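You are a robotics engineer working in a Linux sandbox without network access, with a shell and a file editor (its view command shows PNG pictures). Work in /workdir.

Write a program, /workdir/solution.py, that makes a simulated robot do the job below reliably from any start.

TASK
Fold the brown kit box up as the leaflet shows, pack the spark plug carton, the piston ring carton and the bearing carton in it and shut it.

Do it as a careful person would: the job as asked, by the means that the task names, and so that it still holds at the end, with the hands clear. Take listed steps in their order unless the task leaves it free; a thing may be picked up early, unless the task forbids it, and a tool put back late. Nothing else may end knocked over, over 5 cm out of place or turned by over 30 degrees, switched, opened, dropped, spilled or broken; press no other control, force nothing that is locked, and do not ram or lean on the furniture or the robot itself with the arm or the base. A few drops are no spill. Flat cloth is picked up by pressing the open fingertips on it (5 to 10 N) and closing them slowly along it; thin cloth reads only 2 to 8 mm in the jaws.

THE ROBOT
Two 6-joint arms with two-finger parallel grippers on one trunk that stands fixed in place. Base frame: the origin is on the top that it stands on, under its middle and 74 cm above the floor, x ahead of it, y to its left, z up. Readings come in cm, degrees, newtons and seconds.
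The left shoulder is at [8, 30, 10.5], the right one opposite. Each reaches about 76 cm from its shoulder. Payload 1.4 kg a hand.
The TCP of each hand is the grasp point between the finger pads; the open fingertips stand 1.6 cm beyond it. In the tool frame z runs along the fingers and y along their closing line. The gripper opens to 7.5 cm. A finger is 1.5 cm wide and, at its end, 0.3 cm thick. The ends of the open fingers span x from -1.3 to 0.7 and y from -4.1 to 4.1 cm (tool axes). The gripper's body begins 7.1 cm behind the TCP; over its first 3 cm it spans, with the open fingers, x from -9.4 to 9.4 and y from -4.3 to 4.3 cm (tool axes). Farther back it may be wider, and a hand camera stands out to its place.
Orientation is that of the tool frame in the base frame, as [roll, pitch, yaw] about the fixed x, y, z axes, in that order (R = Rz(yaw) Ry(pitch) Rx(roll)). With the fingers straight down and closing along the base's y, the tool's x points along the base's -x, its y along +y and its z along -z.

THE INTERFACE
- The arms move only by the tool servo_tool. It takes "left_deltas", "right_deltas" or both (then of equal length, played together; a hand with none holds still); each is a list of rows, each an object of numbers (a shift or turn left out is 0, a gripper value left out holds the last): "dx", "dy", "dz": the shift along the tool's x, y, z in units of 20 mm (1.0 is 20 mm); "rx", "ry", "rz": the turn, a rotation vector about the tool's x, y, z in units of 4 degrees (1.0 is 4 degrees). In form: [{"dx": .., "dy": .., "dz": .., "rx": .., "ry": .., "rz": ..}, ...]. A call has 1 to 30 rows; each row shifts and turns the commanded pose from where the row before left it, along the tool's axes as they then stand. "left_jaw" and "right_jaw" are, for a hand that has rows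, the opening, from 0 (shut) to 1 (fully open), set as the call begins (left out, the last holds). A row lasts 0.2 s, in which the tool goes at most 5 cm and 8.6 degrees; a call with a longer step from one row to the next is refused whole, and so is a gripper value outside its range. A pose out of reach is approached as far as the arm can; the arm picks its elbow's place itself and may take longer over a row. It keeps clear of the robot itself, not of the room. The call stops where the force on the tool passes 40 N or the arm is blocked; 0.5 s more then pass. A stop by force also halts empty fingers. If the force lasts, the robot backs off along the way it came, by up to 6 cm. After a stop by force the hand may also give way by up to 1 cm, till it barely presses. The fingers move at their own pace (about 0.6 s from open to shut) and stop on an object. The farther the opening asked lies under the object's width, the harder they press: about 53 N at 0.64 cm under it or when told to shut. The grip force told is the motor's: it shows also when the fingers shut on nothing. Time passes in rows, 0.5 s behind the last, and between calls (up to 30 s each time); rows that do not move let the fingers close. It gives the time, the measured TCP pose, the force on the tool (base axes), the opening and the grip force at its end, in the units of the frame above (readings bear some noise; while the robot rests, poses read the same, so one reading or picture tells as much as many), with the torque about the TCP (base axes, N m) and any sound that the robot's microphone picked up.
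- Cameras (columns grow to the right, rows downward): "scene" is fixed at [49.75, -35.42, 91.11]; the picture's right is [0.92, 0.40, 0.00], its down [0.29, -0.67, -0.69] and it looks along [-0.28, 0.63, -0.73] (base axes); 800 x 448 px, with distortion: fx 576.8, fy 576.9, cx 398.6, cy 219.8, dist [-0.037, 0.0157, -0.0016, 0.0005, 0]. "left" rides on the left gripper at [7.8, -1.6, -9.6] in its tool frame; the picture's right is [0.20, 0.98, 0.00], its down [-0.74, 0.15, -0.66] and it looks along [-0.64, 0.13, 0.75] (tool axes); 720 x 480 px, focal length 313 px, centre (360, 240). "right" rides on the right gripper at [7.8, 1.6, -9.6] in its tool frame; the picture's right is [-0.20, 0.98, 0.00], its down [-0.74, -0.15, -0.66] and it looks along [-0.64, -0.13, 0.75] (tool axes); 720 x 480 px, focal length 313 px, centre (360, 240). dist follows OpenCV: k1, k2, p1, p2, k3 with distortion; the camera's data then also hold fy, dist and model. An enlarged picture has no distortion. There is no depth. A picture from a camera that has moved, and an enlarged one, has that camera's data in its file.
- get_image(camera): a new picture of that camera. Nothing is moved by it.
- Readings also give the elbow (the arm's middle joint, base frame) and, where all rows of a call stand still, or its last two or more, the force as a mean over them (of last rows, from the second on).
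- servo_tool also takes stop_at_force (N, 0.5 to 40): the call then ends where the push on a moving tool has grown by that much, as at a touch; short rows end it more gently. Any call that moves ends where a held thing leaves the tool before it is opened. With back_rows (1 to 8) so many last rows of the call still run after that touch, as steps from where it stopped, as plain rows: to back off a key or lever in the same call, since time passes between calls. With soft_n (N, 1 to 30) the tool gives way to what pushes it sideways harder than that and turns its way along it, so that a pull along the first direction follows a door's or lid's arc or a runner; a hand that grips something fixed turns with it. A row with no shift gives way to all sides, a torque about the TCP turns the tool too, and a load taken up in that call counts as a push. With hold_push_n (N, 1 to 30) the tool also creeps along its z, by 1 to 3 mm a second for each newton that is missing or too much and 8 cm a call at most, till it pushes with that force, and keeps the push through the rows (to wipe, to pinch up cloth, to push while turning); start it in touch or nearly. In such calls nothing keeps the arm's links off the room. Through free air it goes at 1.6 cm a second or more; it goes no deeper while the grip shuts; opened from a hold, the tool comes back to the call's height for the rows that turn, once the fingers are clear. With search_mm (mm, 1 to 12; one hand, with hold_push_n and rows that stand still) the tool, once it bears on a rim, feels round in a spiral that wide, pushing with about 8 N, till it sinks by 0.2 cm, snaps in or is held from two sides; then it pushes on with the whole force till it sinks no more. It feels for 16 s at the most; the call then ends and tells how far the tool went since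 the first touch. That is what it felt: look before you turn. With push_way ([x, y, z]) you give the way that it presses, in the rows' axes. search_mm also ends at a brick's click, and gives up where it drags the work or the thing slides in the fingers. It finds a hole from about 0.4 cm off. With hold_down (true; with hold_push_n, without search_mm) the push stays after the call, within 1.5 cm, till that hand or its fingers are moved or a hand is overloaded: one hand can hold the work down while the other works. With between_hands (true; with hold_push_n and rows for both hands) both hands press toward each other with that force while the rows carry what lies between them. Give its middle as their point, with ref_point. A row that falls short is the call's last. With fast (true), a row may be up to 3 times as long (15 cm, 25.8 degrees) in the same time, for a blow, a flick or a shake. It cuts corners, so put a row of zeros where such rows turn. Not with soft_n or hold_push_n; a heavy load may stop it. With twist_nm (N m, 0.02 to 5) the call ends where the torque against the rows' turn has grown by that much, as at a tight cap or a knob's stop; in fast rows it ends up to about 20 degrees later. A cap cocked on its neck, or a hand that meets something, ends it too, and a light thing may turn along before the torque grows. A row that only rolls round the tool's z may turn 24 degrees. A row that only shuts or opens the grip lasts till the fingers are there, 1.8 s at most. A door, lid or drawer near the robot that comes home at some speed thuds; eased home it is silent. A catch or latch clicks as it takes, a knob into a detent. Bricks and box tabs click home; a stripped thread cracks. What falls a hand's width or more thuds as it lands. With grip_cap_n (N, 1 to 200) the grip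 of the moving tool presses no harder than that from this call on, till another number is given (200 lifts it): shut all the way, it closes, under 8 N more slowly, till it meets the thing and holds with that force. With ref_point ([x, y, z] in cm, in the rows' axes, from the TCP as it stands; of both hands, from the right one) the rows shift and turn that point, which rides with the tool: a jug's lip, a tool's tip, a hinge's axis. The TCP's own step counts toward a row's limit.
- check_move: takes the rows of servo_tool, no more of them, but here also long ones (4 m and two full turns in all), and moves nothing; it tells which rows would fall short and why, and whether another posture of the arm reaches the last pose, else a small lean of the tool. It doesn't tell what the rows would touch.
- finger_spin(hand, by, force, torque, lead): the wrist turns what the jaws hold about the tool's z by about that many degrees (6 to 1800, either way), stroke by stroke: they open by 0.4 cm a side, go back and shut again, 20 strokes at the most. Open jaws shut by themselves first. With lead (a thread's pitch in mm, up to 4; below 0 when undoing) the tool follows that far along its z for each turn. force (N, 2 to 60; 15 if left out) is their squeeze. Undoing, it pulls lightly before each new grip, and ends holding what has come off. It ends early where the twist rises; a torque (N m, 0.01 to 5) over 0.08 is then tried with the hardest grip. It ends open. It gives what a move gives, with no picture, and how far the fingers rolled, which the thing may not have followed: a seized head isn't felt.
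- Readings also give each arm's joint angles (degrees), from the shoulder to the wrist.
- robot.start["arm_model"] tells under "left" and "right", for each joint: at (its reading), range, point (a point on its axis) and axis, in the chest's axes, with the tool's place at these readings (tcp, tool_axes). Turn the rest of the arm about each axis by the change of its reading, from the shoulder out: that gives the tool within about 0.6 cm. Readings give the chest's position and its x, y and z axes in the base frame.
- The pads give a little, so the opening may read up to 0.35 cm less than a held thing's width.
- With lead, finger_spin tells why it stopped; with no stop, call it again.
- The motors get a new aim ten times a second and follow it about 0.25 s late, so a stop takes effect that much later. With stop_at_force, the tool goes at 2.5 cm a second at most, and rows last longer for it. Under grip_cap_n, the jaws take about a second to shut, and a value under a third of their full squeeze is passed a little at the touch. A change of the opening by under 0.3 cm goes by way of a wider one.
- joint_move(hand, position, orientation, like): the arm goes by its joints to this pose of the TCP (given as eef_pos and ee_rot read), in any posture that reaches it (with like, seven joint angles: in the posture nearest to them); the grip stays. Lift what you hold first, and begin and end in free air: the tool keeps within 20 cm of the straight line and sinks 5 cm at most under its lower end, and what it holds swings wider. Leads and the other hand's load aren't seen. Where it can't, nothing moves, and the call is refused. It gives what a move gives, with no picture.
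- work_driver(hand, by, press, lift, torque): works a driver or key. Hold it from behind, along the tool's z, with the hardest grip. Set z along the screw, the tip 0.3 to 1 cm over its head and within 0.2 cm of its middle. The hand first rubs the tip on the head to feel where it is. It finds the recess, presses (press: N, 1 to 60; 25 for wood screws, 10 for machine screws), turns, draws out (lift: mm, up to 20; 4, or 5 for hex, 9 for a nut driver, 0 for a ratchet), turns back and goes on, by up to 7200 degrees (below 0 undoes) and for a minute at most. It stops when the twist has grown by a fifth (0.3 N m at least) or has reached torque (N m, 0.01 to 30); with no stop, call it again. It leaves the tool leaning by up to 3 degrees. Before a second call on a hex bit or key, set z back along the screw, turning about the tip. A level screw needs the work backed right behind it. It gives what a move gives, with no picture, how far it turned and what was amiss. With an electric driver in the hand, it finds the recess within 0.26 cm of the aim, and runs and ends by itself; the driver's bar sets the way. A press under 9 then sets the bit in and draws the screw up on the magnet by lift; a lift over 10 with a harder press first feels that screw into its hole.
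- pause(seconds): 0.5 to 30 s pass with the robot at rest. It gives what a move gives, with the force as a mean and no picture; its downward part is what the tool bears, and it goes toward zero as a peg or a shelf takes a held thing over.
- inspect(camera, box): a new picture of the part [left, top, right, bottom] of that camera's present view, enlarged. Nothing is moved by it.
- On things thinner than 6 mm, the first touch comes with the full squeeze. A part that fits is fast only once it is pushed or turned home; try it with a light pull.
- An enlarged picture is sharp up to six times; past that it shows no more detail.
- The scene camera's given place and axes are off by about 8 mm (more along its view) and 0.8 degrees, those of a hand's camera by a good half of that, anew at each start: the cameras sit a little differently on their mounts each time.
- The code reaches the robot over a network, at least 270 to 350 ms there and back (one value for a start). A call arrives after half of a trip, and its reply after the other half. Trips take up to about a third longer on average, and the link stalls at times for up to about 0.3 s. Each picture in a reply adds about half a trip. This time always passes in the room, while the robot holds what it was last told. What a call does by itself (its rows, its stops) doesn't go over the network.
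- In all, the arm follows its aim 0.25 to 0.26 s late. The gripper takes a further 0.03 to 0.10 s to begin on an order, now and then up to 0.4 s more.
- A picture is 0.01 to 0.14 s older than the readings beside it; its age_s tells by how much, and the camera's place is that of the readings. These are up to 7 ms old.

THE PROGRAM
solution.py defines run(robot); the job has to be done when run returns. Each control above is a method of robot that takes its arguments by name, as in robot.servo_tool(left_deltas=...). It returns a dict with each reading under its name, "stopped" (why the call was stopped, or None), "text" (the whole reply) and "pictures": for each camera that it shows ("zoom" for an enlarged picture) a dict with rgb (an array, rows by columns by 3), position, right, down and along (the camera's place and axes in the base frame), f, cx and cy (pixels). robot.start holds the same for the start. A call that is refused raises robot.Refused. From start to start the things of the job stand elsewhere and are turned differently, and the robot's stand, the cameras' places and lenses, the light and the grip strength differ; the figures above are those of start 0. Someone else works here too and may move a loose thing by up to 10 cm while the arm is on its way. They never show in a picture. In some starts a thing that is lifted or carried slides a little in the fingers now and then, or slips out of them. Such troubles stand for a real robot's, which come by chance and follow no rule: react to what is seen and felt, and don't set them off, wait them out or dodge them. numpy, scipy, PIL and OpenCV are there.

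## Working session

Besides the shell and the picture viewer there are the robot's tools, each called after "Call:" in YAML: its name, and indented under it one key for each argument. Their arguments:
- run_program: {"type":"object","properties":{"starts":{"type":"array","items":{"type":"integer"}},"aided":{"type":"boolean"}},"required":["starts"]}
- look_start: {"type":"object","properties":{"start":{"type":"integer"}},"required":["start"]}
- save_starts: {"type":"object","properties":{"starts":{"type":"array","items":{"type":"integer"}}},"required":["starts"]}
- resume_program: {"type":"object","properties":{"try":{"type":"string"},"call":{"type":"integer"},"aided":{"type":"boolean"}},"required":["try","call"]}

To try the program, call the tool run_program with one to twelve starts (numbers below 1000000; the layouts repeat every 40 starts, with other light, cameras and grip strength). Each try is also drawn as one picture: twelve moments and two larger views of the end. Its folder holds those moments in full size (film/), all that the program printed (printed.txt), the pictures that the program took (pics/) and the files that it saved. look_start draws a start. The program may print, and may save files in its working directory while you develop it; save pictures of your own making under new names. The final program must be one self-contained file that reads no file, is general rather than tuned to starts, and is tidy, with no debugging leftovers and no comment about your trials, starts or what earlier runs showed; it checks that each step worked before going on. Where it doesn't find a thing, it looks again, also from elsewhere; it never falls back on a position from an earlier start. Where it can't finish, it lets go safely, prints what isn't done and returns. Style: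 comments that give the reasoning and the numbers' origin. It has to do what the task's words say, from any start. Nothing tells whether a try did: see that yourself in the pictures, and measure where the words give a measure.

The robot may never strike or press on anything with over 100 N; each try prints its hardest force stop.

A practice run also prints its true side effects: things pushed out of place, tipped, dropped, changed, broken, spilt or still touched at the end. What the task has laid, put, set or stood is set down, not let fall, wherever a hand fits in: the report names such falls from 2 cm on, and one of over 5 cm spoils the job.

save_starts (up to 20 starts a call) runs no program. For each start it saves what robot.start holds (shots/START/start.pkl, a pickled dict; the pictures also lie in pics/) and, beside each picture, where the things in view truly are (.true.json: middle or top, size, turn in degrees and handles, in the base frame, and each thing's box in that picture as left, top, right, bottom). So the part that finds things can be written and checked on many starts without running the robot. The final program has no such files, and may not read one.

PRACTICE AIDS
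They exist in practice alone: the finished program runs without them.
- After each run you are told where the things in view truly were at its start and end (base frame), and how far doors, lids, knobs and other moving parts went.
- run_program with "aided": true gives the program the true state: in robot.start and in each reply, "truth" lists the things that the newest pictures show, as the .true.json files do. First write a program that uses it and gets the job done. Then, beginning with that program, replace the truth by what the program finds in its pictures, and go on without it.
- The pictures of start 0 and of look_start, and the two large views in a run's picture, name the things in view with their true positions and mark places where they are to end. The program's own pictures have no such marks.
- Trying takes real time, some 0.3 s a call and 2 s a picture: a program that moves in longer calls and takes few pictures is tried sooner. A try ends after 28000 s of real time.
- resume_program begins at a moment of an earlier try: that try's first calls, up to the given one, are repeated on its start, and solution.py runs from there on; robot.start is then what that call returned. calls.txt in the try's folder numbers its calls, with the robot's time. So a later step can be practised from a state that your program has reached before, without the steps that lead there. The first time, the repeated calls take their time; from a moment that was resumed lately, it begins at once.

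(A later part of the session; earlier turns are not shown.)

```bash
cd /workdir && wc -l src/* && cat mk && cat src/a_arm.py src/b_box.py
```

```text
  240 src/a_arm.py
  139 src/b_box.py
  166 src/c_rig.py
  446 src/d_sight.py
  123 src/dev.py
  343 src/e_fold.py
  428 src/f_job.py
   15 src/g_run.py
 1900 total
#!/bin/bash
# mk 'P dict' [exp.py] [out]: development build;  mk final
cd /workdir
if [ "$1" = final ]; then cat src/[a-g]_*.py > solution.py; else (cat src/[a-g]_*.py; echo "P = {**globals().get('P', {}), **dict($1)}"; cat src/dev.py ${2:-/dev/null}) > ${3:-solution.py}; fi
"""Folds the brown kit box up, packs the three cartons and shuts the lid.

Lengths are in cm, angles in degrees, forces in N. A pose is a 4 x 4 matrix.
"""
import itertools
import re
from collections import namedtuple
from contextlib import suppress
from functools import cached_property, partial

import cv2
import numpy as np
from scipy import ndimage
from scipy.spatial.transform import Rotation

# ---------------------------------------------------------------- geometry

X, Y, Z = np.eye(3)


def vec(*values):
    return np.array(values, float)


def choices(*lists):
    return list(itertools.product(*lists))


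def first(values):
    return values[0]


def rot(axis, angle):
    return cv2.Rodrigues(np.radians(angle) * np.asarray(axis, float))[0]


def pose(axes=np.eye(3), place=(0, 0, 0)):
    T = np.eye(4)
    T[:3, :3], T[:3, 3] = axes, place
    return T


def planar(x, y, yaw):
    return pose(rot(Z, yaw), (x, y, 0))


def place_of(T):
    return vec(T[0, 3], T[1, 3], atan2(T[1, 0], T[0, 0]))


def misplaced(error):
    """The pose for a shift and a rotation vector."""
    return pose(rot(error[3:], 1), error[:3])


def apply(T, points):
    return np.asarray(points, float) @ T[:3, :3].T + T[:3, 3]


def wrap(angle, period=360):
    return (angle + period / 2) % period - period / 2


def turn_vector(A, B):
    """The turn from pose A to pose B, about A's axes."""
    return Rotation.from_matrix(A[:3, :3].T @ B[:3, :3]).as_rotvec(degrees=True)


def between(A, B, share):
    return pose(A[:3, :3] @ rot(turn_vector(A, B), share), A[:3, 3] + share * (B[:3, 3] - A[:3, 3]))


def sin(angle):
    return np.sin(np.radians(angle))


def cos(angle):
    return np.cos(np.radians(angle))


def atan2(y, x):
    return np.degrees(np.arctan2(y, x))


# ---------------------------------------------------------------- the arms

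HANDS = ("left", "right")
SIDE = {"left": 1, "right": -1}
OTHER = {"left": "right", "right": "left"}
TIP = 1.6  # from the TCP to the fingertips
OPEN = 7.5
# The work keeps to this side of x = 44: farther out the bench ends, or the leaflet leans back.
FAR_LIMIT = 44

# Link lengths and joint ranges as robot.start["arm_model"] gives them. Both arms
# are written with the left arm's signs; the third of the seven readings never moves.
UPPER_ARM, FOREARM, FOREARM_KINK, WRIST, HAND_Z, HAND_X = 26.4, 25.23, 13.76, 7.4, 16.6, 4.4
JOINT_MIN = vec(-148, -88, 2, -88, 2, -118)
JOINT_MAX = vec(173, 118, 175, 88, 178, 118)
# N m per radian: the ratio of the torque readings to the joints' distance from their aim.
STIFFNESS = vec(80, 80, 80, 10, 10, 10)
# How far friction keeps each joint behind its aim in free air.
FRICTION_LAG = vec(0.2, 0.6, 0.4, 0.4, 0.4, 0.25)


def arm_root(hand):
    return vec(6, 30 * SIDE[hand], 10.5)


def joints(T, hand):
    """Joint angles for a TCP pose, or for many. Out of reach, the elbow comes out straight."""
    T = np.asarray(T)
    wrist = T[..., :3, :] @ vec(-HAND_X, 0, -HAND_Z, 1) - arm_root(hand)
    heading = atan2(wrist[..., 1], wrist[..., 0])
    # The parts of the tool's three axes that point away from the root, across that and up.
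    ahead, aside, up = np.moveaxis(T[..., :3, :3], (-2, -1), (0, 1))
    out, across = cos(heading) * ahead + sin(heading) * aside, cos(heading) * aside - sin(heading) * ahead
    pitch = atan2(out[2], -up[2])
    swing = atan2(across[2], np.hypot(out[2], up[2]))
    unrolled = -cos(pitch) * out - sin(pitch) * up
    roll = atan2(unrolled[1], unrolled[0])
    far, high = np.hypot(wrist[..., 0], wrist[..., 1]) - 2 - WRIST * sin(pitch), wrist[..., 2] + WRIST * cos(pitch)
    bend = (far ** 2 + high ** 2 - UPPER_ARM ** 2 - FOREARM ** 2) / (2 * UPPER_ARM * FOREARM)
    bend = np.degrees(np.arccos(np.clip(bend, -1, 1)))
    shoulder = atan2(far, high) - atan2(FOREARM * sin(bend), UPPER_ARM + FOREARM * cos(bend))
    elbow, side = bend + FOREARM_KINK, SIDE[hand]
    return np.stack([-side * heading, shoulder, elbow, 180 - pitch - shoulder - elbow, 90 + side * swing, side * roll], -1)


def link_frames(q, hand):
    """Frames (n, 7, 3, 4) of the root and the six links; mirror images for the right arm."""
    q = np.atleast_2d(q)[:, :, None]
    out, across = cos(q[:, 0]) * X - sin(q[:, 0]) * Y, sin(q[:, 0]) * X + cos(q[:, 0]) * Y

    def tilted(angle):
        return sin(angle) * out + cos(angle) * Z

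    upper, fore, last = np.cumsum(q[:, 1:4], 1).transpose(1, 0, 2)
    root = arm_root("left") + 0 * out
    shoulder = root + 2 * out
    elbow = shoulder + UPPER_ARM * tilted(upper)
    knuckle = elbow + FOREARM * tilted(fore - FOREARM_KINK)
    wrist = knuckle + WRIST * tilted(last)
    z = sin(q[:, 4]) * tilted(last) - cos(q[:, 4]) * across
    unrolled = tilted(last + 90)
    x = cos(q[:, 5]) * unrolled - sin(q[:, 5]) * np.cross(z, unrolled)
    links = [(X + 0 * out, Z + 0 * out, root), (out, Z + 0 * out, root),
             (tilted(upper + 90), tilted(upper), shoulder), (tilted(fore + 90), tilted(fore), elbow),
             (unrolled, tilted(last), knuckle), (unrolled, z, wrist), (x, z, wrist + HAND_Z * z + HAND_X * x)]
    frames = np.stack([np.stack([a, np.cross(c, a), c, p], 2) for a, c, p in links], 1)
    frames[:, :, 1] *= SIDE[hand]
    return frames


def tool_pose(q, hand):
    frame = link_frames(q, hand)[0, 6]
    return pose(frame[:, :3] * (1, SIDE[hand], 1), frame[:, 3])


def sag(q):
    """How far the arm's weight bends the joints beyond their readings; fitted to pictures of the flat blank."""
    lever = sin(q[1:4].sum())
    return vec(0, 0.5 * sin(q[1]), 0.3 * lever, 0.8 * lever, 0.4 * cos(q[4]), 0)


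def true_pose(q, errors, hand):
    """The TCP for read joint angles, given the errors of the six joints' zeros and of the root's place."""
    return misplaced(errors[6:12]) @ tool_pose(q + errors[:6] + sag(q), hand)


def reading_for(T, errors, hand):
    q = joints(np.linalg.inv(misplaced(errors[6:12])) @ T, hand) - errors[:6]
    return q - sag(q)


def give(q, hand, force, point):
    """How far the aim must lie beyond the postures q for the soft joints to push with force at a point of the tool."""
    point = np.c_[np.atleast_2d(point) * (1, SIDE[hand], 1), np.ones(len(q))]
    places = [np.einsum("nij,nj->ni", link_frames(q + nudge, hand)[:, 6], point) for nudge in (0, *0.01 * np.eye(6))]
    torques = np.stack([((place - places[0]) / 100 / np.radians(0.01) * force).sum(1) for place in places[1:]], 1)
    return np.degrees(torques / STIFFNESS)


# Balls (link, x, y, z, radius) that wrap an arm, its hand and camera, and the pole between the arms.
BALLS = np.array(
    [(0, 0, 0, -7, 6), (1, 1, 0, -1, 5.5)]
    + [(2, 0, 0, z, 4) for z in (0, 5, 10, 15, 20)] + [(2, 0, y, 26.4, 4) for y in (-1.5, 1.5)]
    + [(3, -3, 0, 2, 4)] + [(3, -6, 0, z, 3.2) for z in (6, 10, 14, 18)]
    + [(3, -6, y, 24.5, 3.2) for y in (-1.3, 1.3)]
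    + [(4, 0, 0, 2, 3.2), (4, -4, 0, 3.5, 3), (4, -7, 0, 7.4, 3.2), (4, -4, 0, 7.4, 3.2)]
    + [(5, 0, 0, 0, 3.3), (5, 0, 0, 3, 3.2), (6, -4.4, 0, -11, 3.4)]
    + [(6, x, y, -8.6, 2.3) for x in (-7.5, -4, -0.5) for y in (-2.3, 2.3)]
    + [(6, 8.5, -2, -11, 2.6), (6, 4, -1, -12, 1.5)]
    + [(6, -2.5, y, -5.5, 2.2) for y in (-4, 4)] + [(6, 0, 0, 0, 1)]
    + [(0, -6, -30, z - 10.5, 4.5 if z < 9 else 2.5) for z in range(0, 50, 4)], float)
BALL_LINK, BALL_RADIUS = BALLS[:, 0].astype(int), BALLS[:, 4]
BULKY = (BALL_LINK > 2) & ((BALL_LINK < 6) | (BALLS[:, 3] < -6))  # from the forearm to the fingers' roots
OWN_PAIRS = np.nonzero((BALL_LINK[:, None] >= 5) & (BALL_LINK <= 2) | (BALL_LINK[:, None] >= 2) & (BALLS[:, 2] < -20))


def ball_centres(q, hand):
    return np.einsum("nkij,kj->nki", link_frames(q, hand)[:, BALL_LINK], np.c_[BALLS[:, 1:4], np.ones(len(BALLS))])


def own_room(q, hand, only_aimed=False):
    """For each posture the least room, in cm, to the joints' stops (4 degrees count 1), to full stretch,
    to the robot itself and, if the arm really gets there, to what stands round the work."""
    q = np.atleast_2d(q)
    bend = q[:, 2] - FOREARM_KINK
    slack = UPPER_ARM + FOREARM - np.hypot(UPPER_ARM + FOREARM * cos(bend), FOREARM * sin(bend))
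    room = np.minimum(np.minimum(q - JOINT_MIN, JOINT_MAX - q).min(1) / 4, slack)
    fit = room > 0
    centres, (i, j) = ball_centres(q[fit], hand), OWN_PAIRS
    own = np.linalg.norm(centres[:, i] - centres[:, j], axis=2) - BALL_RADIUS[i] - BALL_RADIUS[j]
    beyond = FAR_LIMIT + 3.5 + 0.6 * centres[..., 2] - centres[..., 0] - BALL_RADIUS
    above = 5 * (centres[..., 2] - BALL_RADIUS + 1)[:, BULKY]  # heights are known much better than the rest
    room[fit] = np.minimum(room[fit], (own if only_aimed else np.c_[own, beyond, above]).min(1))
    return room


def arms_gap(q):
    """The gap between the two arms; q gives each one posture, or one for every moment."""
    moving = BALL_LINK > 1
    left, right = (ball_centres(q[hand], hand)[:, moving] for hand in HANDS)
    radius = BALL_RADIUS[moving]
    return (np.linalg.norm(left[:, :, None] - right[:, None], axis=3) - radius[:, None] - radius).min((1, 2))


def wrist_gap(q, hand, points):
    """For each posture the gap between the wrist, with the gripper's body and the camera, and its own set of points."""
    wrist = BULKY & (BALL_LINK > 3)
    distances = np.linalg.norm(ball_centres(q, hand)[:, None, wrist] - points[:, :, None], axis=3)
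    return (distances - BALL_RADIUS[wrist]).min((1, 2), initial=9)


def finger_room(T, opening, points):
    """How far the nearest point lies outside the fingers: wedges, straight toward the camera and slanted away from it."""
    x, y, z = apply(np.linalg.inv(T), points).T
    back, outside = TIP - z, abs(y) - opening / 2
    return np.max([-back, x - 0.7, -0.7 * (x + 0.6 + 0.9 * back), -outside, outside - 0.3 - 0.25 * back], 0).min()


# ---------------------------------------------------------------- the things

# Measured on rectified pictures of the flat blank. Its frame stands under the middle of
# the floor, with y from the front wall to the lid. The creases lie in the card's mid-plane.
CARD = 0.3
HALF_WIDTH, HALF_DEPTH, WALL = 9.15, 6.9, 5.31


def both_halves(half):
    return half + [(-x, y) for x, y in reversed(half)]


def blank_panels():
    """name: (parent, middle of the crease, heading from the crease into the panel, outline)."""
    panels = {
        "floor": (None, (0, 0), 0, both_halves([(9.15, -6.9), (9.15, 6.9)])),
        "front wall": ("floor", (0, -6.9), -90, both_halves([(9.25, -12.21), (9.25, -6.9)])),
        "wall top": ("front wall", (0, -12.21), -90, both_halves([(8.85, -12.88), (8.85, -12.21)])),
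        "inner wall": ("wall top", (0, -12.88), -90, both_halves([(8.55, -17.95), (8.82, -12.88)])),
        "back wall": ("floor", (0, 6.9), 90, both_halves([(9.15, 6.9), (9.15, 12.22)])),
        "lid": ("back wall", (0, 12.22), 90, both_halves([(8.68, 12.22), (8.68, 25.02)])),
        "lid flap": ("lid", (0, 25.02), 90, both_halves([(8.2, 25.02), (7.05, 29.5)])),
    }
    wall = vec((9.15, -6.57), (14.46, -6.57), (14.46, 6.57), (9.15, 6.57))
    ear = vec((9.4, 6.57), (14.3, 6.57), (14.3, 10.55), (13.25, 12.55), (9.4, 12.55))
    wing = vec((8.7, 12.9), (10.3, 13.7), (11.7, 15.2), (13.2, 17.8), (13.2, 22.55), (8.7, 24.3))
    for side, s in (("left", -1), ("right", 1)):
        panels[f"{side} side"] = ("floor", (9.15 * s, 0), 90 - 90 * s, (wall * (s, 1))[::s])
        panels[f"{side} lid wing"] = ("lid", (8.68 * s, 20.2), 90 - 90 * s, (wing * (s, 1))[::s])
        for end, e in (("front", -1), ("back", 1)):
            panels[f"{side} {end} ear"] = (f"{side} side", (11.85 * s, 6.57 * e), 90 * e, (ear * (s, e))[::s * e])
    return panels


PANELS = blank_panels()
FOLDS = list(PANELS)[1:]
FRONT, BACK = ("front wall", "wall top", "inner wall"), ("back wall", "lid", "lid flap")
# A crease's frame: x into the unfolded panel, y along the crease, z to the inside of the box.
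CREASES = {name: pose(rot(Z, heading), (*middle, CARD / 2)) for name, (_, middle, heading, _) in PANELS.items()}
WIDTHS = {name: max((outline - vec(*middle)) @ vec(cos(heading), sin(heading)))
          for name, (_, middle, heading, outline) in PANELS.items()}


def swung_by(names):
    """For each panel, whether it moves when one of these creases is folded."""
    swung = {None: False}
    for name, (parent, *_) in PANELS.items():
        swung[name] = name in names or swung[parent]
    return np.array([swung[name] for name in PANELS])


def within(outline, points, margin=0):
    along = np.roll(outline, -1, 0) - outline
    outward = along[:, ::-1] * (1, -1) / np.linalg.norm(along, axis=1)[:, None]
    return (points @ outward.T < (outline * outward).sum(1) + margin).all(-1)


def edge_samples():
    """Points every 5 mm round each panel: the panel's number, the point, the way out and the crease there, or 0."""
    samples = []
    for number, (*_, outline) in enumerate(PANELS.values()):
        for start, end in zip(outline, np.roll(outline, -1, 0)):
            length = np.linalg.norm(end - start)
            outward = (end - start)[::-1] * (1, -1) / length
            for point in np.linspace(start, end, int(2 * length) + 1)[1:-1]:
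                on_tab = point[1] < -17.9 and 3.1 < abs(point[0]) < 7
                crease = [max(number, other) for other, panel in enumerate(PANELS.values())
                          if within(panel[3], point + 0.05 * outward)]
                if not on_tab:
                    samples.append((number, (*point, CARD / 2, 1), (*outward, 0, 0), sum(crease)))
    return map(np.array, zip(*samples))


EDGE_PANEL, EDGE_POINT, EDGE_OUTWARD, EDGE_CREASE = edge_samples()


class Box:
    """Where the box stands (x, y, heading) and how far each crease is folded."""
    colour, level = "brown", CARD

    def __init__(self, place, angles=None):
        self.place = vec(*place)
        self.angles = {**dict.fromkeys(FOLDS, 0.0), **(angles or {})}
        self.frame = planar(*place)

    @cached_property
    def panels(self):
        """For each panel the pose that takes the points of the flat blank to where they are now."""
        panels = {"floor": self.frame}
        for name in FOLDS:
            fold = CREASES[name] @ pose(rot(-Y, self.angles[name])) @ np.linalg.inv(CREASES[name])
            panels[name] = panels[PANELS[name][0]] @ fold
        return panels

    def crease(self, name):
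        return self.panels[PANELS[name][0]] @ CREASES[name]

    def at(self, place):
        return Box(place, self.angles)

    def folded(self, angles):
        return Box(self.place, {**self.angles, **angles})

    def pieces(self, names=PANELS):
        return [apply(self.panels[name], np.insert(PANELS[name][3], 2, CARD / 2, 1)) for name in names]

    def standing(self, but=()):
        """Points along the edges that stand off the bench, but for those that move with the named creases."""
        points = self.edge_points()[(EDGE_CREASE == 0) & ~swung_by(but)[EDGE_PANEL]]
        return points[points[:, 2] > 1.5][::4]

    def edge_points(self, panel=EDGE_PANEL, points=EDGE_POINT):
        return np.einsum("nij,nj->ni", vec(*self.panels.values())[panel, :3], points)


class Block:
    """The tray or a carton; foot is the height that it lies at."""

    def __init__(self, colour, size, place=(26, 0, 0), foot=0.3):
        self.colour, self.size, self.place, self.foot = colour, vec(*size), vec(*place), foot
        self.frame, self.level = planar(*place), foot + size[2] / 2

    def at(self, place):
        return Block(self.colour, self.size, place, self.foot)

    def pieces(self, count=2):
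        steps = np.linspace(-0.5, 0.5, count)
        return [apply(self.frame, choices(steps, steps, (0, 1)) * self.size + self.foot * Z)]

    def distance(self, points):
        return (abs(apply(np.linalg.inv(self.frame), points)) - self.size / 2)[..., :2].max(-1)


TRAY = Block("black", (13, 25, 1), foot=0)
CARTONS = {"spark plug carton": Block("yellow", (8.6, 2.2, 2.2)),
           "piston ring carton": Block("blue", (5.6, 5.6, 1.7)),
           "bearing carton": Block("green", (4.4, 3.4, 2))}
```

```bash
cd /workdir && cat src/c_rig.py src/g_run.py src/dev.py
```

```text
# ---------------------------------------------------------------- moving


class Trouble(Exception):
    """A move that did not go as planned; the step may be tried again."""


def wrist_terms(T, hand):
    """Bearing, distance and height of the fingertips from the arm's root; the wrist's pitch, swing and roll."""
    q, tip = joints(T, hand), apply(T, TIP * Z) - arm_root(hand) * (1, 1, 0)
    return vec(-SIDE[hand] * atan2(tip[1], tip[0]), np.hypot(*tip[:2]), tip[2], 180 - q[1:4].sum(), q[4], q[5])


def from_wrist_terms(terms, hand):
    """The pose for wrist_terms. High up the wrist cannot point down, so the fingers tip outward as needed."""
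    bearing, distance, height, pitch, swing, roll = terms
    for pitch in pitch + np.arange(0, 90, 2):
        frames = link_frames(vec(0, 0, 90, 90 - pitch, swing, roll), "left")[0]
        aside = (frames[6] @ vec(0, 0, TIP, 1) - frames[5, :, 3])[1]
        heading = bearing + np.degrees(np.arcsin(np.clip(aside / distance, -1, 1)))
        axes = tool_pose(vec(heading, 0, 90, 90 - pitch, swing, roll), hand)[:3, :3]
        tip = arm_root(hand) * (1, 1, 0) + vec(distance * cos(bearing), -SIDE[hand] * distance * sin(bearing), height)
        T = pose(axes, tip - TIP * axes[:, 2])
        if joints(T, hand)[3] < JOINT_MAX[3] - 6:
            break
    return T


def parked(hand):
    return from_wrist_terms(vec(-10, 28, 15, 10, 90, 0), hand)


class Arms:
    """Moves the hands through true poses: it allows for the arms' errors and the joints' friction."""

    def __init__(self, robot):
        self.robot, self.reply = robot, robot.start
        self.errors = {hand: np.zeros(12) for hand in HANDS}
        self.aim = {hand: self.read_joints(hand) for hand in HANDS}
        self.sent = {hand: tool_pose(self.aim[hand], hand) for hand in HANDS}
        self.lead = {hand: np.zeros(6) for hand in HANDS}
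        self.shut = dict.fromkeys(HANDS, False)
        self.heard = ""
        self.safe_height = 9

    def read_joints(self, hand):
        axes = Rotation.from_euler("xyz", self.reply[hand + "_ee_rot"], degrees=True).as_matrix()
        return joints(pose(axes, self.reply[hand + "_eef_pos"]), hand)

    def posture(self, hand):
        return joints(self.pose(hand), hand)

    def pose(self, hand):
        return true_pose(self.read_joints(hand), self.errors[hand], hand)

    def aimed(self, hand):
        return true_pose(self.aim[hand], self.errors[hand], hand)

    def opening(self, hand):
        return self.reply[hand + "_opening"]

    def height(self, hand):
        return apply(self.pose(hand), TIP * Z)[2]

    def move(self, ways, jaws=None, grip=None, step=3.0, turn=7.0, still=0):
        """Plays lists of poses for one hand or both; jaws gives openings in cm, set as the move begins."""
        jaws = jaws or {}
        ways = {hand: [self.aimed(hand), *ways.get(hand, [])] for hand in {**ways, **jaws}}
        legs = max(2, *map(len, ways.values()))
        ways = {hand: way + way[-1:] * (legs - len(way)) for hand, way in ways.items()}
        path = []
        for leg in range(legs - 1):
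            ends = {hand: way[leg:leg + 2] for hand, way in ways.items()}
            rows = max(max(np.linalg.norm((B - A)[:3, 3]) / step, np.linalg.norm(turn_vector(A, B)) / turn)
                       for A, B in ends.values())
            for share in np.linspace(0, 1, int(rows) + 2)[1:]:
                path.append({hand: between(A, B, share) for hand, (A, B) in ends.items()})
        path += path[-1:] * still
        orders = {"grip_cap_n": grip} if grip else {}
        for hand, width in jaws.items():
            # Jaws that let go open wider than what they hold, also if that is thicker than expected.
            least = self.opening(hand) + 1 if width and self.shut[hand] else 0
            orders[hand + "_jaw"], self.shut[hand] = float(min(max(width, least) / OPEN, 1)), not width
        while path:
            rows = {hand + "_deltas": [self.row(hand, poses[hand]) for poses in path[:30]] for hand in ways}
            self.reply = self.robot.servo_tool(**rows, **orders)
            self.heard += self.reply["text"]
            stopped = self.reply["stopped"] or "out of reach" in self.reply["text"] and "a pose was out of reach"
            path = path[self.carry_on(stopped, ways) if stopped else 30:]

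    def carry_on(self, stopped, moving):
        """Any stop lets both hands go slack where they are. Card that folds in the jaws can pass for a thing
        that left them; then the resting hand takes up its load again and the move goes on. Gives the rows done."""
        resting = {hand: [self.aimed(hand)] for hand in HANDS if hand not in moving}
        for hand in HANDS:
            self.aim[hand], self.lead[hand] = self.read_joints(hand), np.zeros(6)
            self.sent[hand] = tool_pose(self.aim[hand], hand)
        if "left the tool" not in stopped:
            raise Trouble(stopped)
        if resting:
            self.move(resting)
        row = re.search(r"row (\d+)", stopped)
        return int(row[1]) - 1 if row else 30

    def row(self, hand, T):
        """The next row toward T. Each joint's aim leads by its friction lag, the way it last went."""
        q = reading_for(T, self.errors[hand], hand)
        change = np.clip(2 * (q - self.aim[hand]), -FRICTION_LAG, FRICTION_LAG)
        limit = np.maximum(FRICTION_LAG, abs(self.lead[hand]) - abs(q - self.aim[hand]) / 30)
        self.lead[hand] = np.clip(self.lead[hand] + change, -limit, limit)
        self.aim[hand], last = q, self.sent[hand]
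        goal = tool_pose(q + self.lead[hand], hand)
        shift, turn = last[:3, :3].T @ (goal - last)[:3, 3], turn_vector(last, goal)
        # A row may go 5 cm and 8.6 degrees; what is over is made up in the next.
        shift, turn = shift / max(1, np.linalg.norm(shift) / 4.9), turn / max(1, np.linalg.norm(turn) / 8.5)
        self.sent[hand] = last @ pose(rot(turn, 1), shift)
        return dict(zip(("dx", "dy", "dz", "rx", "ry", "rz"), map(float, (*shift / 2, *turn / 4))))

    def settle(self, hand):
        """Friction varies, and leaves the fingers some 3 mm off. This leads each joint on by what it lacks."""
        for attempt in range(2):
            if np.linalg.norm((self.aimed(hand) - self.pose(hand))[:3, 3]) < 0.15:
                return
            miss, lead = self.aim[hand] - self.read_joints(hand), self.lead[hand]
            needed = np.sign(miss) * np.clip((lead + miss) * np.sign(miss), 0.7 * FRICTION_LAG, 1.5)
            self.lead[hand] = np.where(abs(miss) > 0.08, needed, lead)
            self.move({hand: []})

    def route(self, hand, goal):
        """A way to goal, or to over it, with the fingertips at a safe height, and its room to the robot and the other arm."""
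        start, end = wrist_terms(self.aimed(hand), hand), wrist_terms(goal, hand)
        other = self.posture(OTHER[hand])
        best = (-np.inf, None)
        for outward, aside in ((0, 0), (4, 0), (-4, 0), (0, 15), (8, 0), (5, 15), (-5, 15), (0, 30), (12, 0), (6, 30)):
            count = 2 + int(max(abs(end - start) * (1, 2, 0, 1, 1, 1)) + 4 * abs(outward) + 2 * aside) // 18
            way = []
            for share in np.linspace(0, 1, count):
                terms = start + share * (end - start) + sin(180 * share) * vec(-aside, outward, 0, 0, 0, 0)
                terms[2] = max(terms[2], self.safe_height)
                way.append(from_wrist_terms(terms, hand))
            q = np.array([joints(T, hand) for T in way])
            room = min(*own_room(q, hand), *arms_gap({hand: q, OTHER[hand]: other}))
            if room > best[0] + 0.2:
                best = (room, way)
            if room > 1.4:
                break
        return best[1], best[0]

    def travel(self, hand, goal, jaw=None):
        self.move({hand: self.route(hand, goal)[0]}, {} if jaw is None else {hand: jaw}, step=4.5, turn=8)

    def park(self, hand):
        if abs(joints(parked(hand), hand) - self.posture(hand)).max() > 5:
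            self.travel(hand, parked(hand))

    def back_off(self):
        """Opens the jaws a little and draws each low hand out along its fingers, or else straight up."""
        for hand in HANDS:
            T, opening = self.pose(hand), max(3, self.opening(hand) + 1)
            for way in (Z - 4 * T[:3, 2], 5 * Z) if self.height(hand) < self.safe_height else ():
                goal = pose(place=way) @ T
                with suppress(Trouble):
                    self.move({hand: [goal]}, {hand: opening}, step=0.8)
                    break


def run(robot):
    arms = Arms(robot)
    steps = Job(arms, Eyes(arms)).steps()
    try:
        while steps:
            steps[0][1]()
            del steps[0]
    except (Trouble, robot.Refused) as trouble:
        print(f"Stopped: {trouble}. Not done: {'; '.join(name for name, _ in steps)}.")
        arms.back_off()
    for hand in HANDS:
        with suppress(Trouble, robot.Refused):
            arms.park(hand)


# ---- development only
import pickle, builtins, time, traceback, base64, types
np.set_printoptions(precision=1, suppress=True, linewidth=200)
P = globals().get('P', {})
_out = []
def print(*a):
    if not _out: _out.append(open('out.txt', 'w'))
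    builtins.print(*a, file=_out[0], flush=True)
short = lambda n: ''.join(w[0] for w in n.split()) if n != 'lid' else n
fm = lambda v, d=1: str(np.round(v, d).tolist()).replace(' ', '').replace('.0,', ',').replace('.0]', ']')
class Spy:
    def __init__(s, robot):
        s.r, s.start, s.Refused, s.truth, s.log, s.local, s.fresh, s.looks = robot, robot.start, robot.Refused, {}, [], type(robot).__name__ == 'Sim', {}, []
        s.note('start', robot.start, {})
    n = property(lambda s: len(s.log) - 1 + P.get('call', 0))
    def note(s, name, r, k):
        if 'left_eef_pos' in r: s.last = r
        s.now = {t['name'].replace('brown kit box ', ''): t for t in r.get('truth', [])}; s.truth.update(s.now); s.fresh.update(s.now)
        s.log.append(dict(name=name, read={k: v for k, v in s.last.items() if k not in ('pictures', 'truth', 'text')}, truth=s.now, pics={c: {k: v for k, v in (p or {}).items() if k != 'rgb'} for c, p in r['pictures'].items()}))
        extra = [l for l in r['text'].split('\n') if l and not l.startswith(('clock', 'left_', 'right_', 'chest', 'left joints', 'right joints', 'stops so'))]
        if extra and name == 'servo_tool': print('  !', s.n, [e[:160] for e in extra])
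        return r
    def __getattr__(s, name): return lambda **k: s.note(name, getattr(s.r, name)(**k), k)
    G = np.eye(4)
    def place(s, n): t = s.truth[n]; return place_of(s.G @ planar(*t['centre'][:2], t['yaw']))
    def box(s): return Box(s.place('brown kit box'), {n: s.truth[n]['now'] for n in FOLDS if n in s.truth})
NAMES = dict(black='spares tray', yellow='spark plug carton', blue='piston ring carton', green='bearing carton')
class DevEyes(Eyes):
    def picture(e, hand):
        v = super().picture(hand); v.n = e.s.n; v.read = e.s.log[-1]['read']; v.truth = e.s.now; return v
    def match(e, view, guesses, names, spreads=(0, 12)):
        rec = dict(n=view.n, hand=view.hand, state=e.state.copy(), cov=e.covariance.copy(), guesses=[(g.place, g.angles) for g in guesses], names=list(names), spreads=spreads, read=view.read, grey=view.grey, truth=view.truth, G=e.s.G)
        f = super().match(view, guesses, names, spreads)
        if not e.__dict__.get('quiet'):
            e.s.looks.append(dict(rec, fit=f and (f.box.place, f.box.angles, f.state))); e.tags.append(view.hand[0] + ('%d/%d' % (100 * f.borne.sum() / f.seen.sum(), f.seen.sum()) + '?' * len(doubtful(f, names)) if f else '-'))
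        return f
    def search_box(e, box, views):
        e.quiet = 1; b = super().search_box(box, views); e.quiet = 0; print(e.s.n, 'search', fm(b.place)); return b
    def judge(e, b, tag, names):
        s = e.s; o = [s.n, tag, *e.tags, fm(b.place)]; e.tags = []; bad = False
        if 'brown kit box' in s.fresh:
            t = s.box(); d = b.place - t.place; d[2] = wrap(d[2]); o += ['d' + fm(d)]; bad = np.hypot(*d[:2]) > (1.2 if s.G[0, 3] else 2.5) or abs(d[2]) > 4
            for n in FOLDS:
                if n in s.fresh:
                    m = abs(b.angles[n] - t.angles[n])
                    if n in names or m > 5: o += ['%s=%.0f(%.0f)' % (short(n), b.angles[n], t.angles[n])]
                    bad |= m > (40 if n in ('wall top', 'inner wall') else 14)
            if bad:
                o += ['WRONG']
                if P.get('fix'): b = Box(t.place, {**b.angles, **{n: t.angles[n] for n in FOLDS if n in s.fresh}})
        else: o += ['%s=%.0f' % (short(n), b.angles[n]) for n in names]
        if tag == 'look' or names or bad: print(*o)
        return b
    def find_box(e, guesses, names=(), count=1):
        e.s.fresh = {}; e.tags = []
        try: b = super().find_box(guesses, names, count)
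        except Trouble as t:
            print('LOST', t, *e.tags)
            if not P.get('fix'): raise
            b = guesses[0]
        return e.judge(b, 'look', names)
    def glance(e, hand, box, names=()):
        e.s.fresh = {}; e.tags = []; b = super().glance(hand, box, names)
        if not b: print(e.s.n, 'GLANCE fails')
        return b and (e.judge(b, 'glance', names) if names else b)
class TrueEyes(DevEyes):
    def picture(e, hand):
        e.s.get_image(camera=hand); v = View.__new__(View); v.lens = e.lenses[hand]; v.camera = e.arms.pose(hand) @ v.lens.mount; v.free = v.lens.past_gripper(OPEN); return v
    def find_box(e, guesses, names=(), count=1):
        e.tags = []; used = {}
        for k in range(min(count, 2)): e.view_of(guesses[0].edge_points()[EDGE_CREASE == 0][::5], swung_by(names)[EDGE_PANEL[EDGE_CREASE == 0][::5]] + .15, [HANDS[k]] if count > 1 else HANDS, used)
        b = e.s.box(); print(e.s.n, 'look', fm(b.place), *['%s=%.0f' % (short(n), b.angles[n]) for n in names]); return b
    def glance(e, hand, box, names=()): return e.s.box()
    def find_all(e):
        e.survey(); return e.s.box(), TRAY.at(e.s.place('spares tray')), {n: c.at(e.s.place(n)) for n, c in CARTONS.items()}
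class DevJob(Job):
    def make_room(j, script, ways, outcome):
        t = time.time(); w = super().make_room(script, ways, outcome); f = getattr(script, 'func', script)
        print(j.s.n, '>', f.__name__, short(getattr(script, 'keywords', {}).get('name', '')), *w, 'room %.1f' % script_room(script(j.box.at(ORIGIN), *w), [j.box.frame], j.box.at(ORIGIN).standing(outcome))[0]); return w
    def move_box(j, goal): print(j.s.n, 'move box to', fm(goal)); super().move_box(goal)
    def move_tray(j, goal): print(j.s.n, 'move tray to', fm(goal)); super().move_tray(goal)
    def look(j, *a, **k):
        if j.s.local and a and list(a[0].values()) == [24]: j.s.r.fold({n: 22 for n in a[0]}, j.s.r.d.eq_active[-1])
        super().look(*a, **k); j.keep()
    def keep(j):
        e = j.eyes; j.kept[j.s.n] = dict(state=e.state.copy(), cov=e.covariance.astype('f4'), greys=dict(e.greys), lenses={h: vars(l) for h, l in e.lenses.items()}, box=(j.box.place, j.box.angles), tray=j.tray.place, home=j.tray_home, front=j.tray_hand, cartons={n: c.place for n, c in j.cartons.items()}, G=j.s.G, step=j.step)
_spot, _run = spot, run
def run(robot):
    global spot, sag
    s = Spy(robot); K = P.get('kept') and pickle.loads(base64.b64decode(P['kept']))
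    if s.local: sag = lambda q: 0
    a = Arms(s); E = TrueEyes if s.local else DevEyes
    if s.local or K:
        s.start = dict(s.start, pictures={h: dict(rgb=np.zeros((480, 720, 3)), f=313, cx=360, cy=240, position=apply(a.sent[h], (7.8, -1.6 * SIDE[h], -9.6)), **{k: a.sent[h][:3, :3] @ v for k, v in dict(right=(.2 * SIDE[h], .98, 0), down=(-.74, .15 * SIDE[h], -.66), along=(-.64, .13 * SIDE[h], .75)).items()}) for h in HANDS})
    e = E(a); j = DevJob(a, e); e.s = j.s = s; e.tags = []; j.kept = {}
    def spot(view, block, spread, *least):
        n = NAMES[block.colour]; f = block.at(s.place(n)) if s.local else _spot(view, block, spread, *least); d = ''
        if f and n in s.now and not s.local: d = f.place - s.place(n); d[2] = wrap(d[2], 90 if block.colour == 'blue' else 180); d = 'd' + fm(d)
        print(s.n, 'spot', block.colour, fm(f.place) if f else 'NONE', d, *(['z', s.now[n]['centre'][2], s.now[n].get('tilt', '')] if n in s.now else [])); return f
    if K:
        e.believe(K['state'], K['cov'].astype(float) + 1e-6 * np.eye(59)); e.greys = K['greys']; e.first_pictures = {h: [0] * 7 for h in HANDS}
        for h in HANDS: vars(e.lenses[h]).update(K['lenses'][h])
        j.box, j.tray, j.tray_home, j.tray_hand, s.G = Box(*K['box']), TRAY.at(K['tray']), K['home'], K['front'], K['G']; j.cartons = {n: CARTONS[n].at(p) for n, p in K['cartons'].items()}; j.keep_above([j.box])
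    elif P.get('first'):
        j.box, j.tray, j.cartons = e.find_all(); j.tray_hand = 'left' if j.tray.place[1] > j.box.place[1] else 'right'
    try:
        j.step = P.get('first', K['step'] if K else 0)
        if 'exp' in globals(): exp(s, a, j)
        for j.step, (name, step) in list(enumerate(j.steps()))[j.step:P.get('last', 99) + 1]:
            print('==', j.step, name, 'call', s.n, 'clock', round(s.last['clock'])); step()
            if j.step == 0 and 'brown kit box' in s.truth and not s.local: s.G = j.box.frame @ np.linalg.inv(s.box().frame); print('errors', fm(e.state[:18]), fm(e.state[18:36]))
            if s.local and s.r.__dict__.get('clicked'): s.r.d.eq_active[-3:] = True
        print('DONE')
    except Exception as t:
        print('TROUBLE', t if isinstance(t, Trouble) else '|'.join(l.strip() for l in traceback.format_exc().split('\n') if '^^' not in l)[-330:]); a.back_off()
    finally:
        if not s.local: pickle.dump(dict(log=s.log, looks=s.looks, kept=j.kept, lenses={h: vars(l) for h, l in e.lenses.items()}, call=P.get('call', 0)), open('log.pkl', 'wb'))
    for h in HANDS:
        with suppress(Trouble): a.park(h)
    s.get_image(camera='scene')
    print('END clock', round(s.last['clock']), *['%s=%.0f' % (short(k), t['now']) for k, t in s.truth.items() if 'now' in t])
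```

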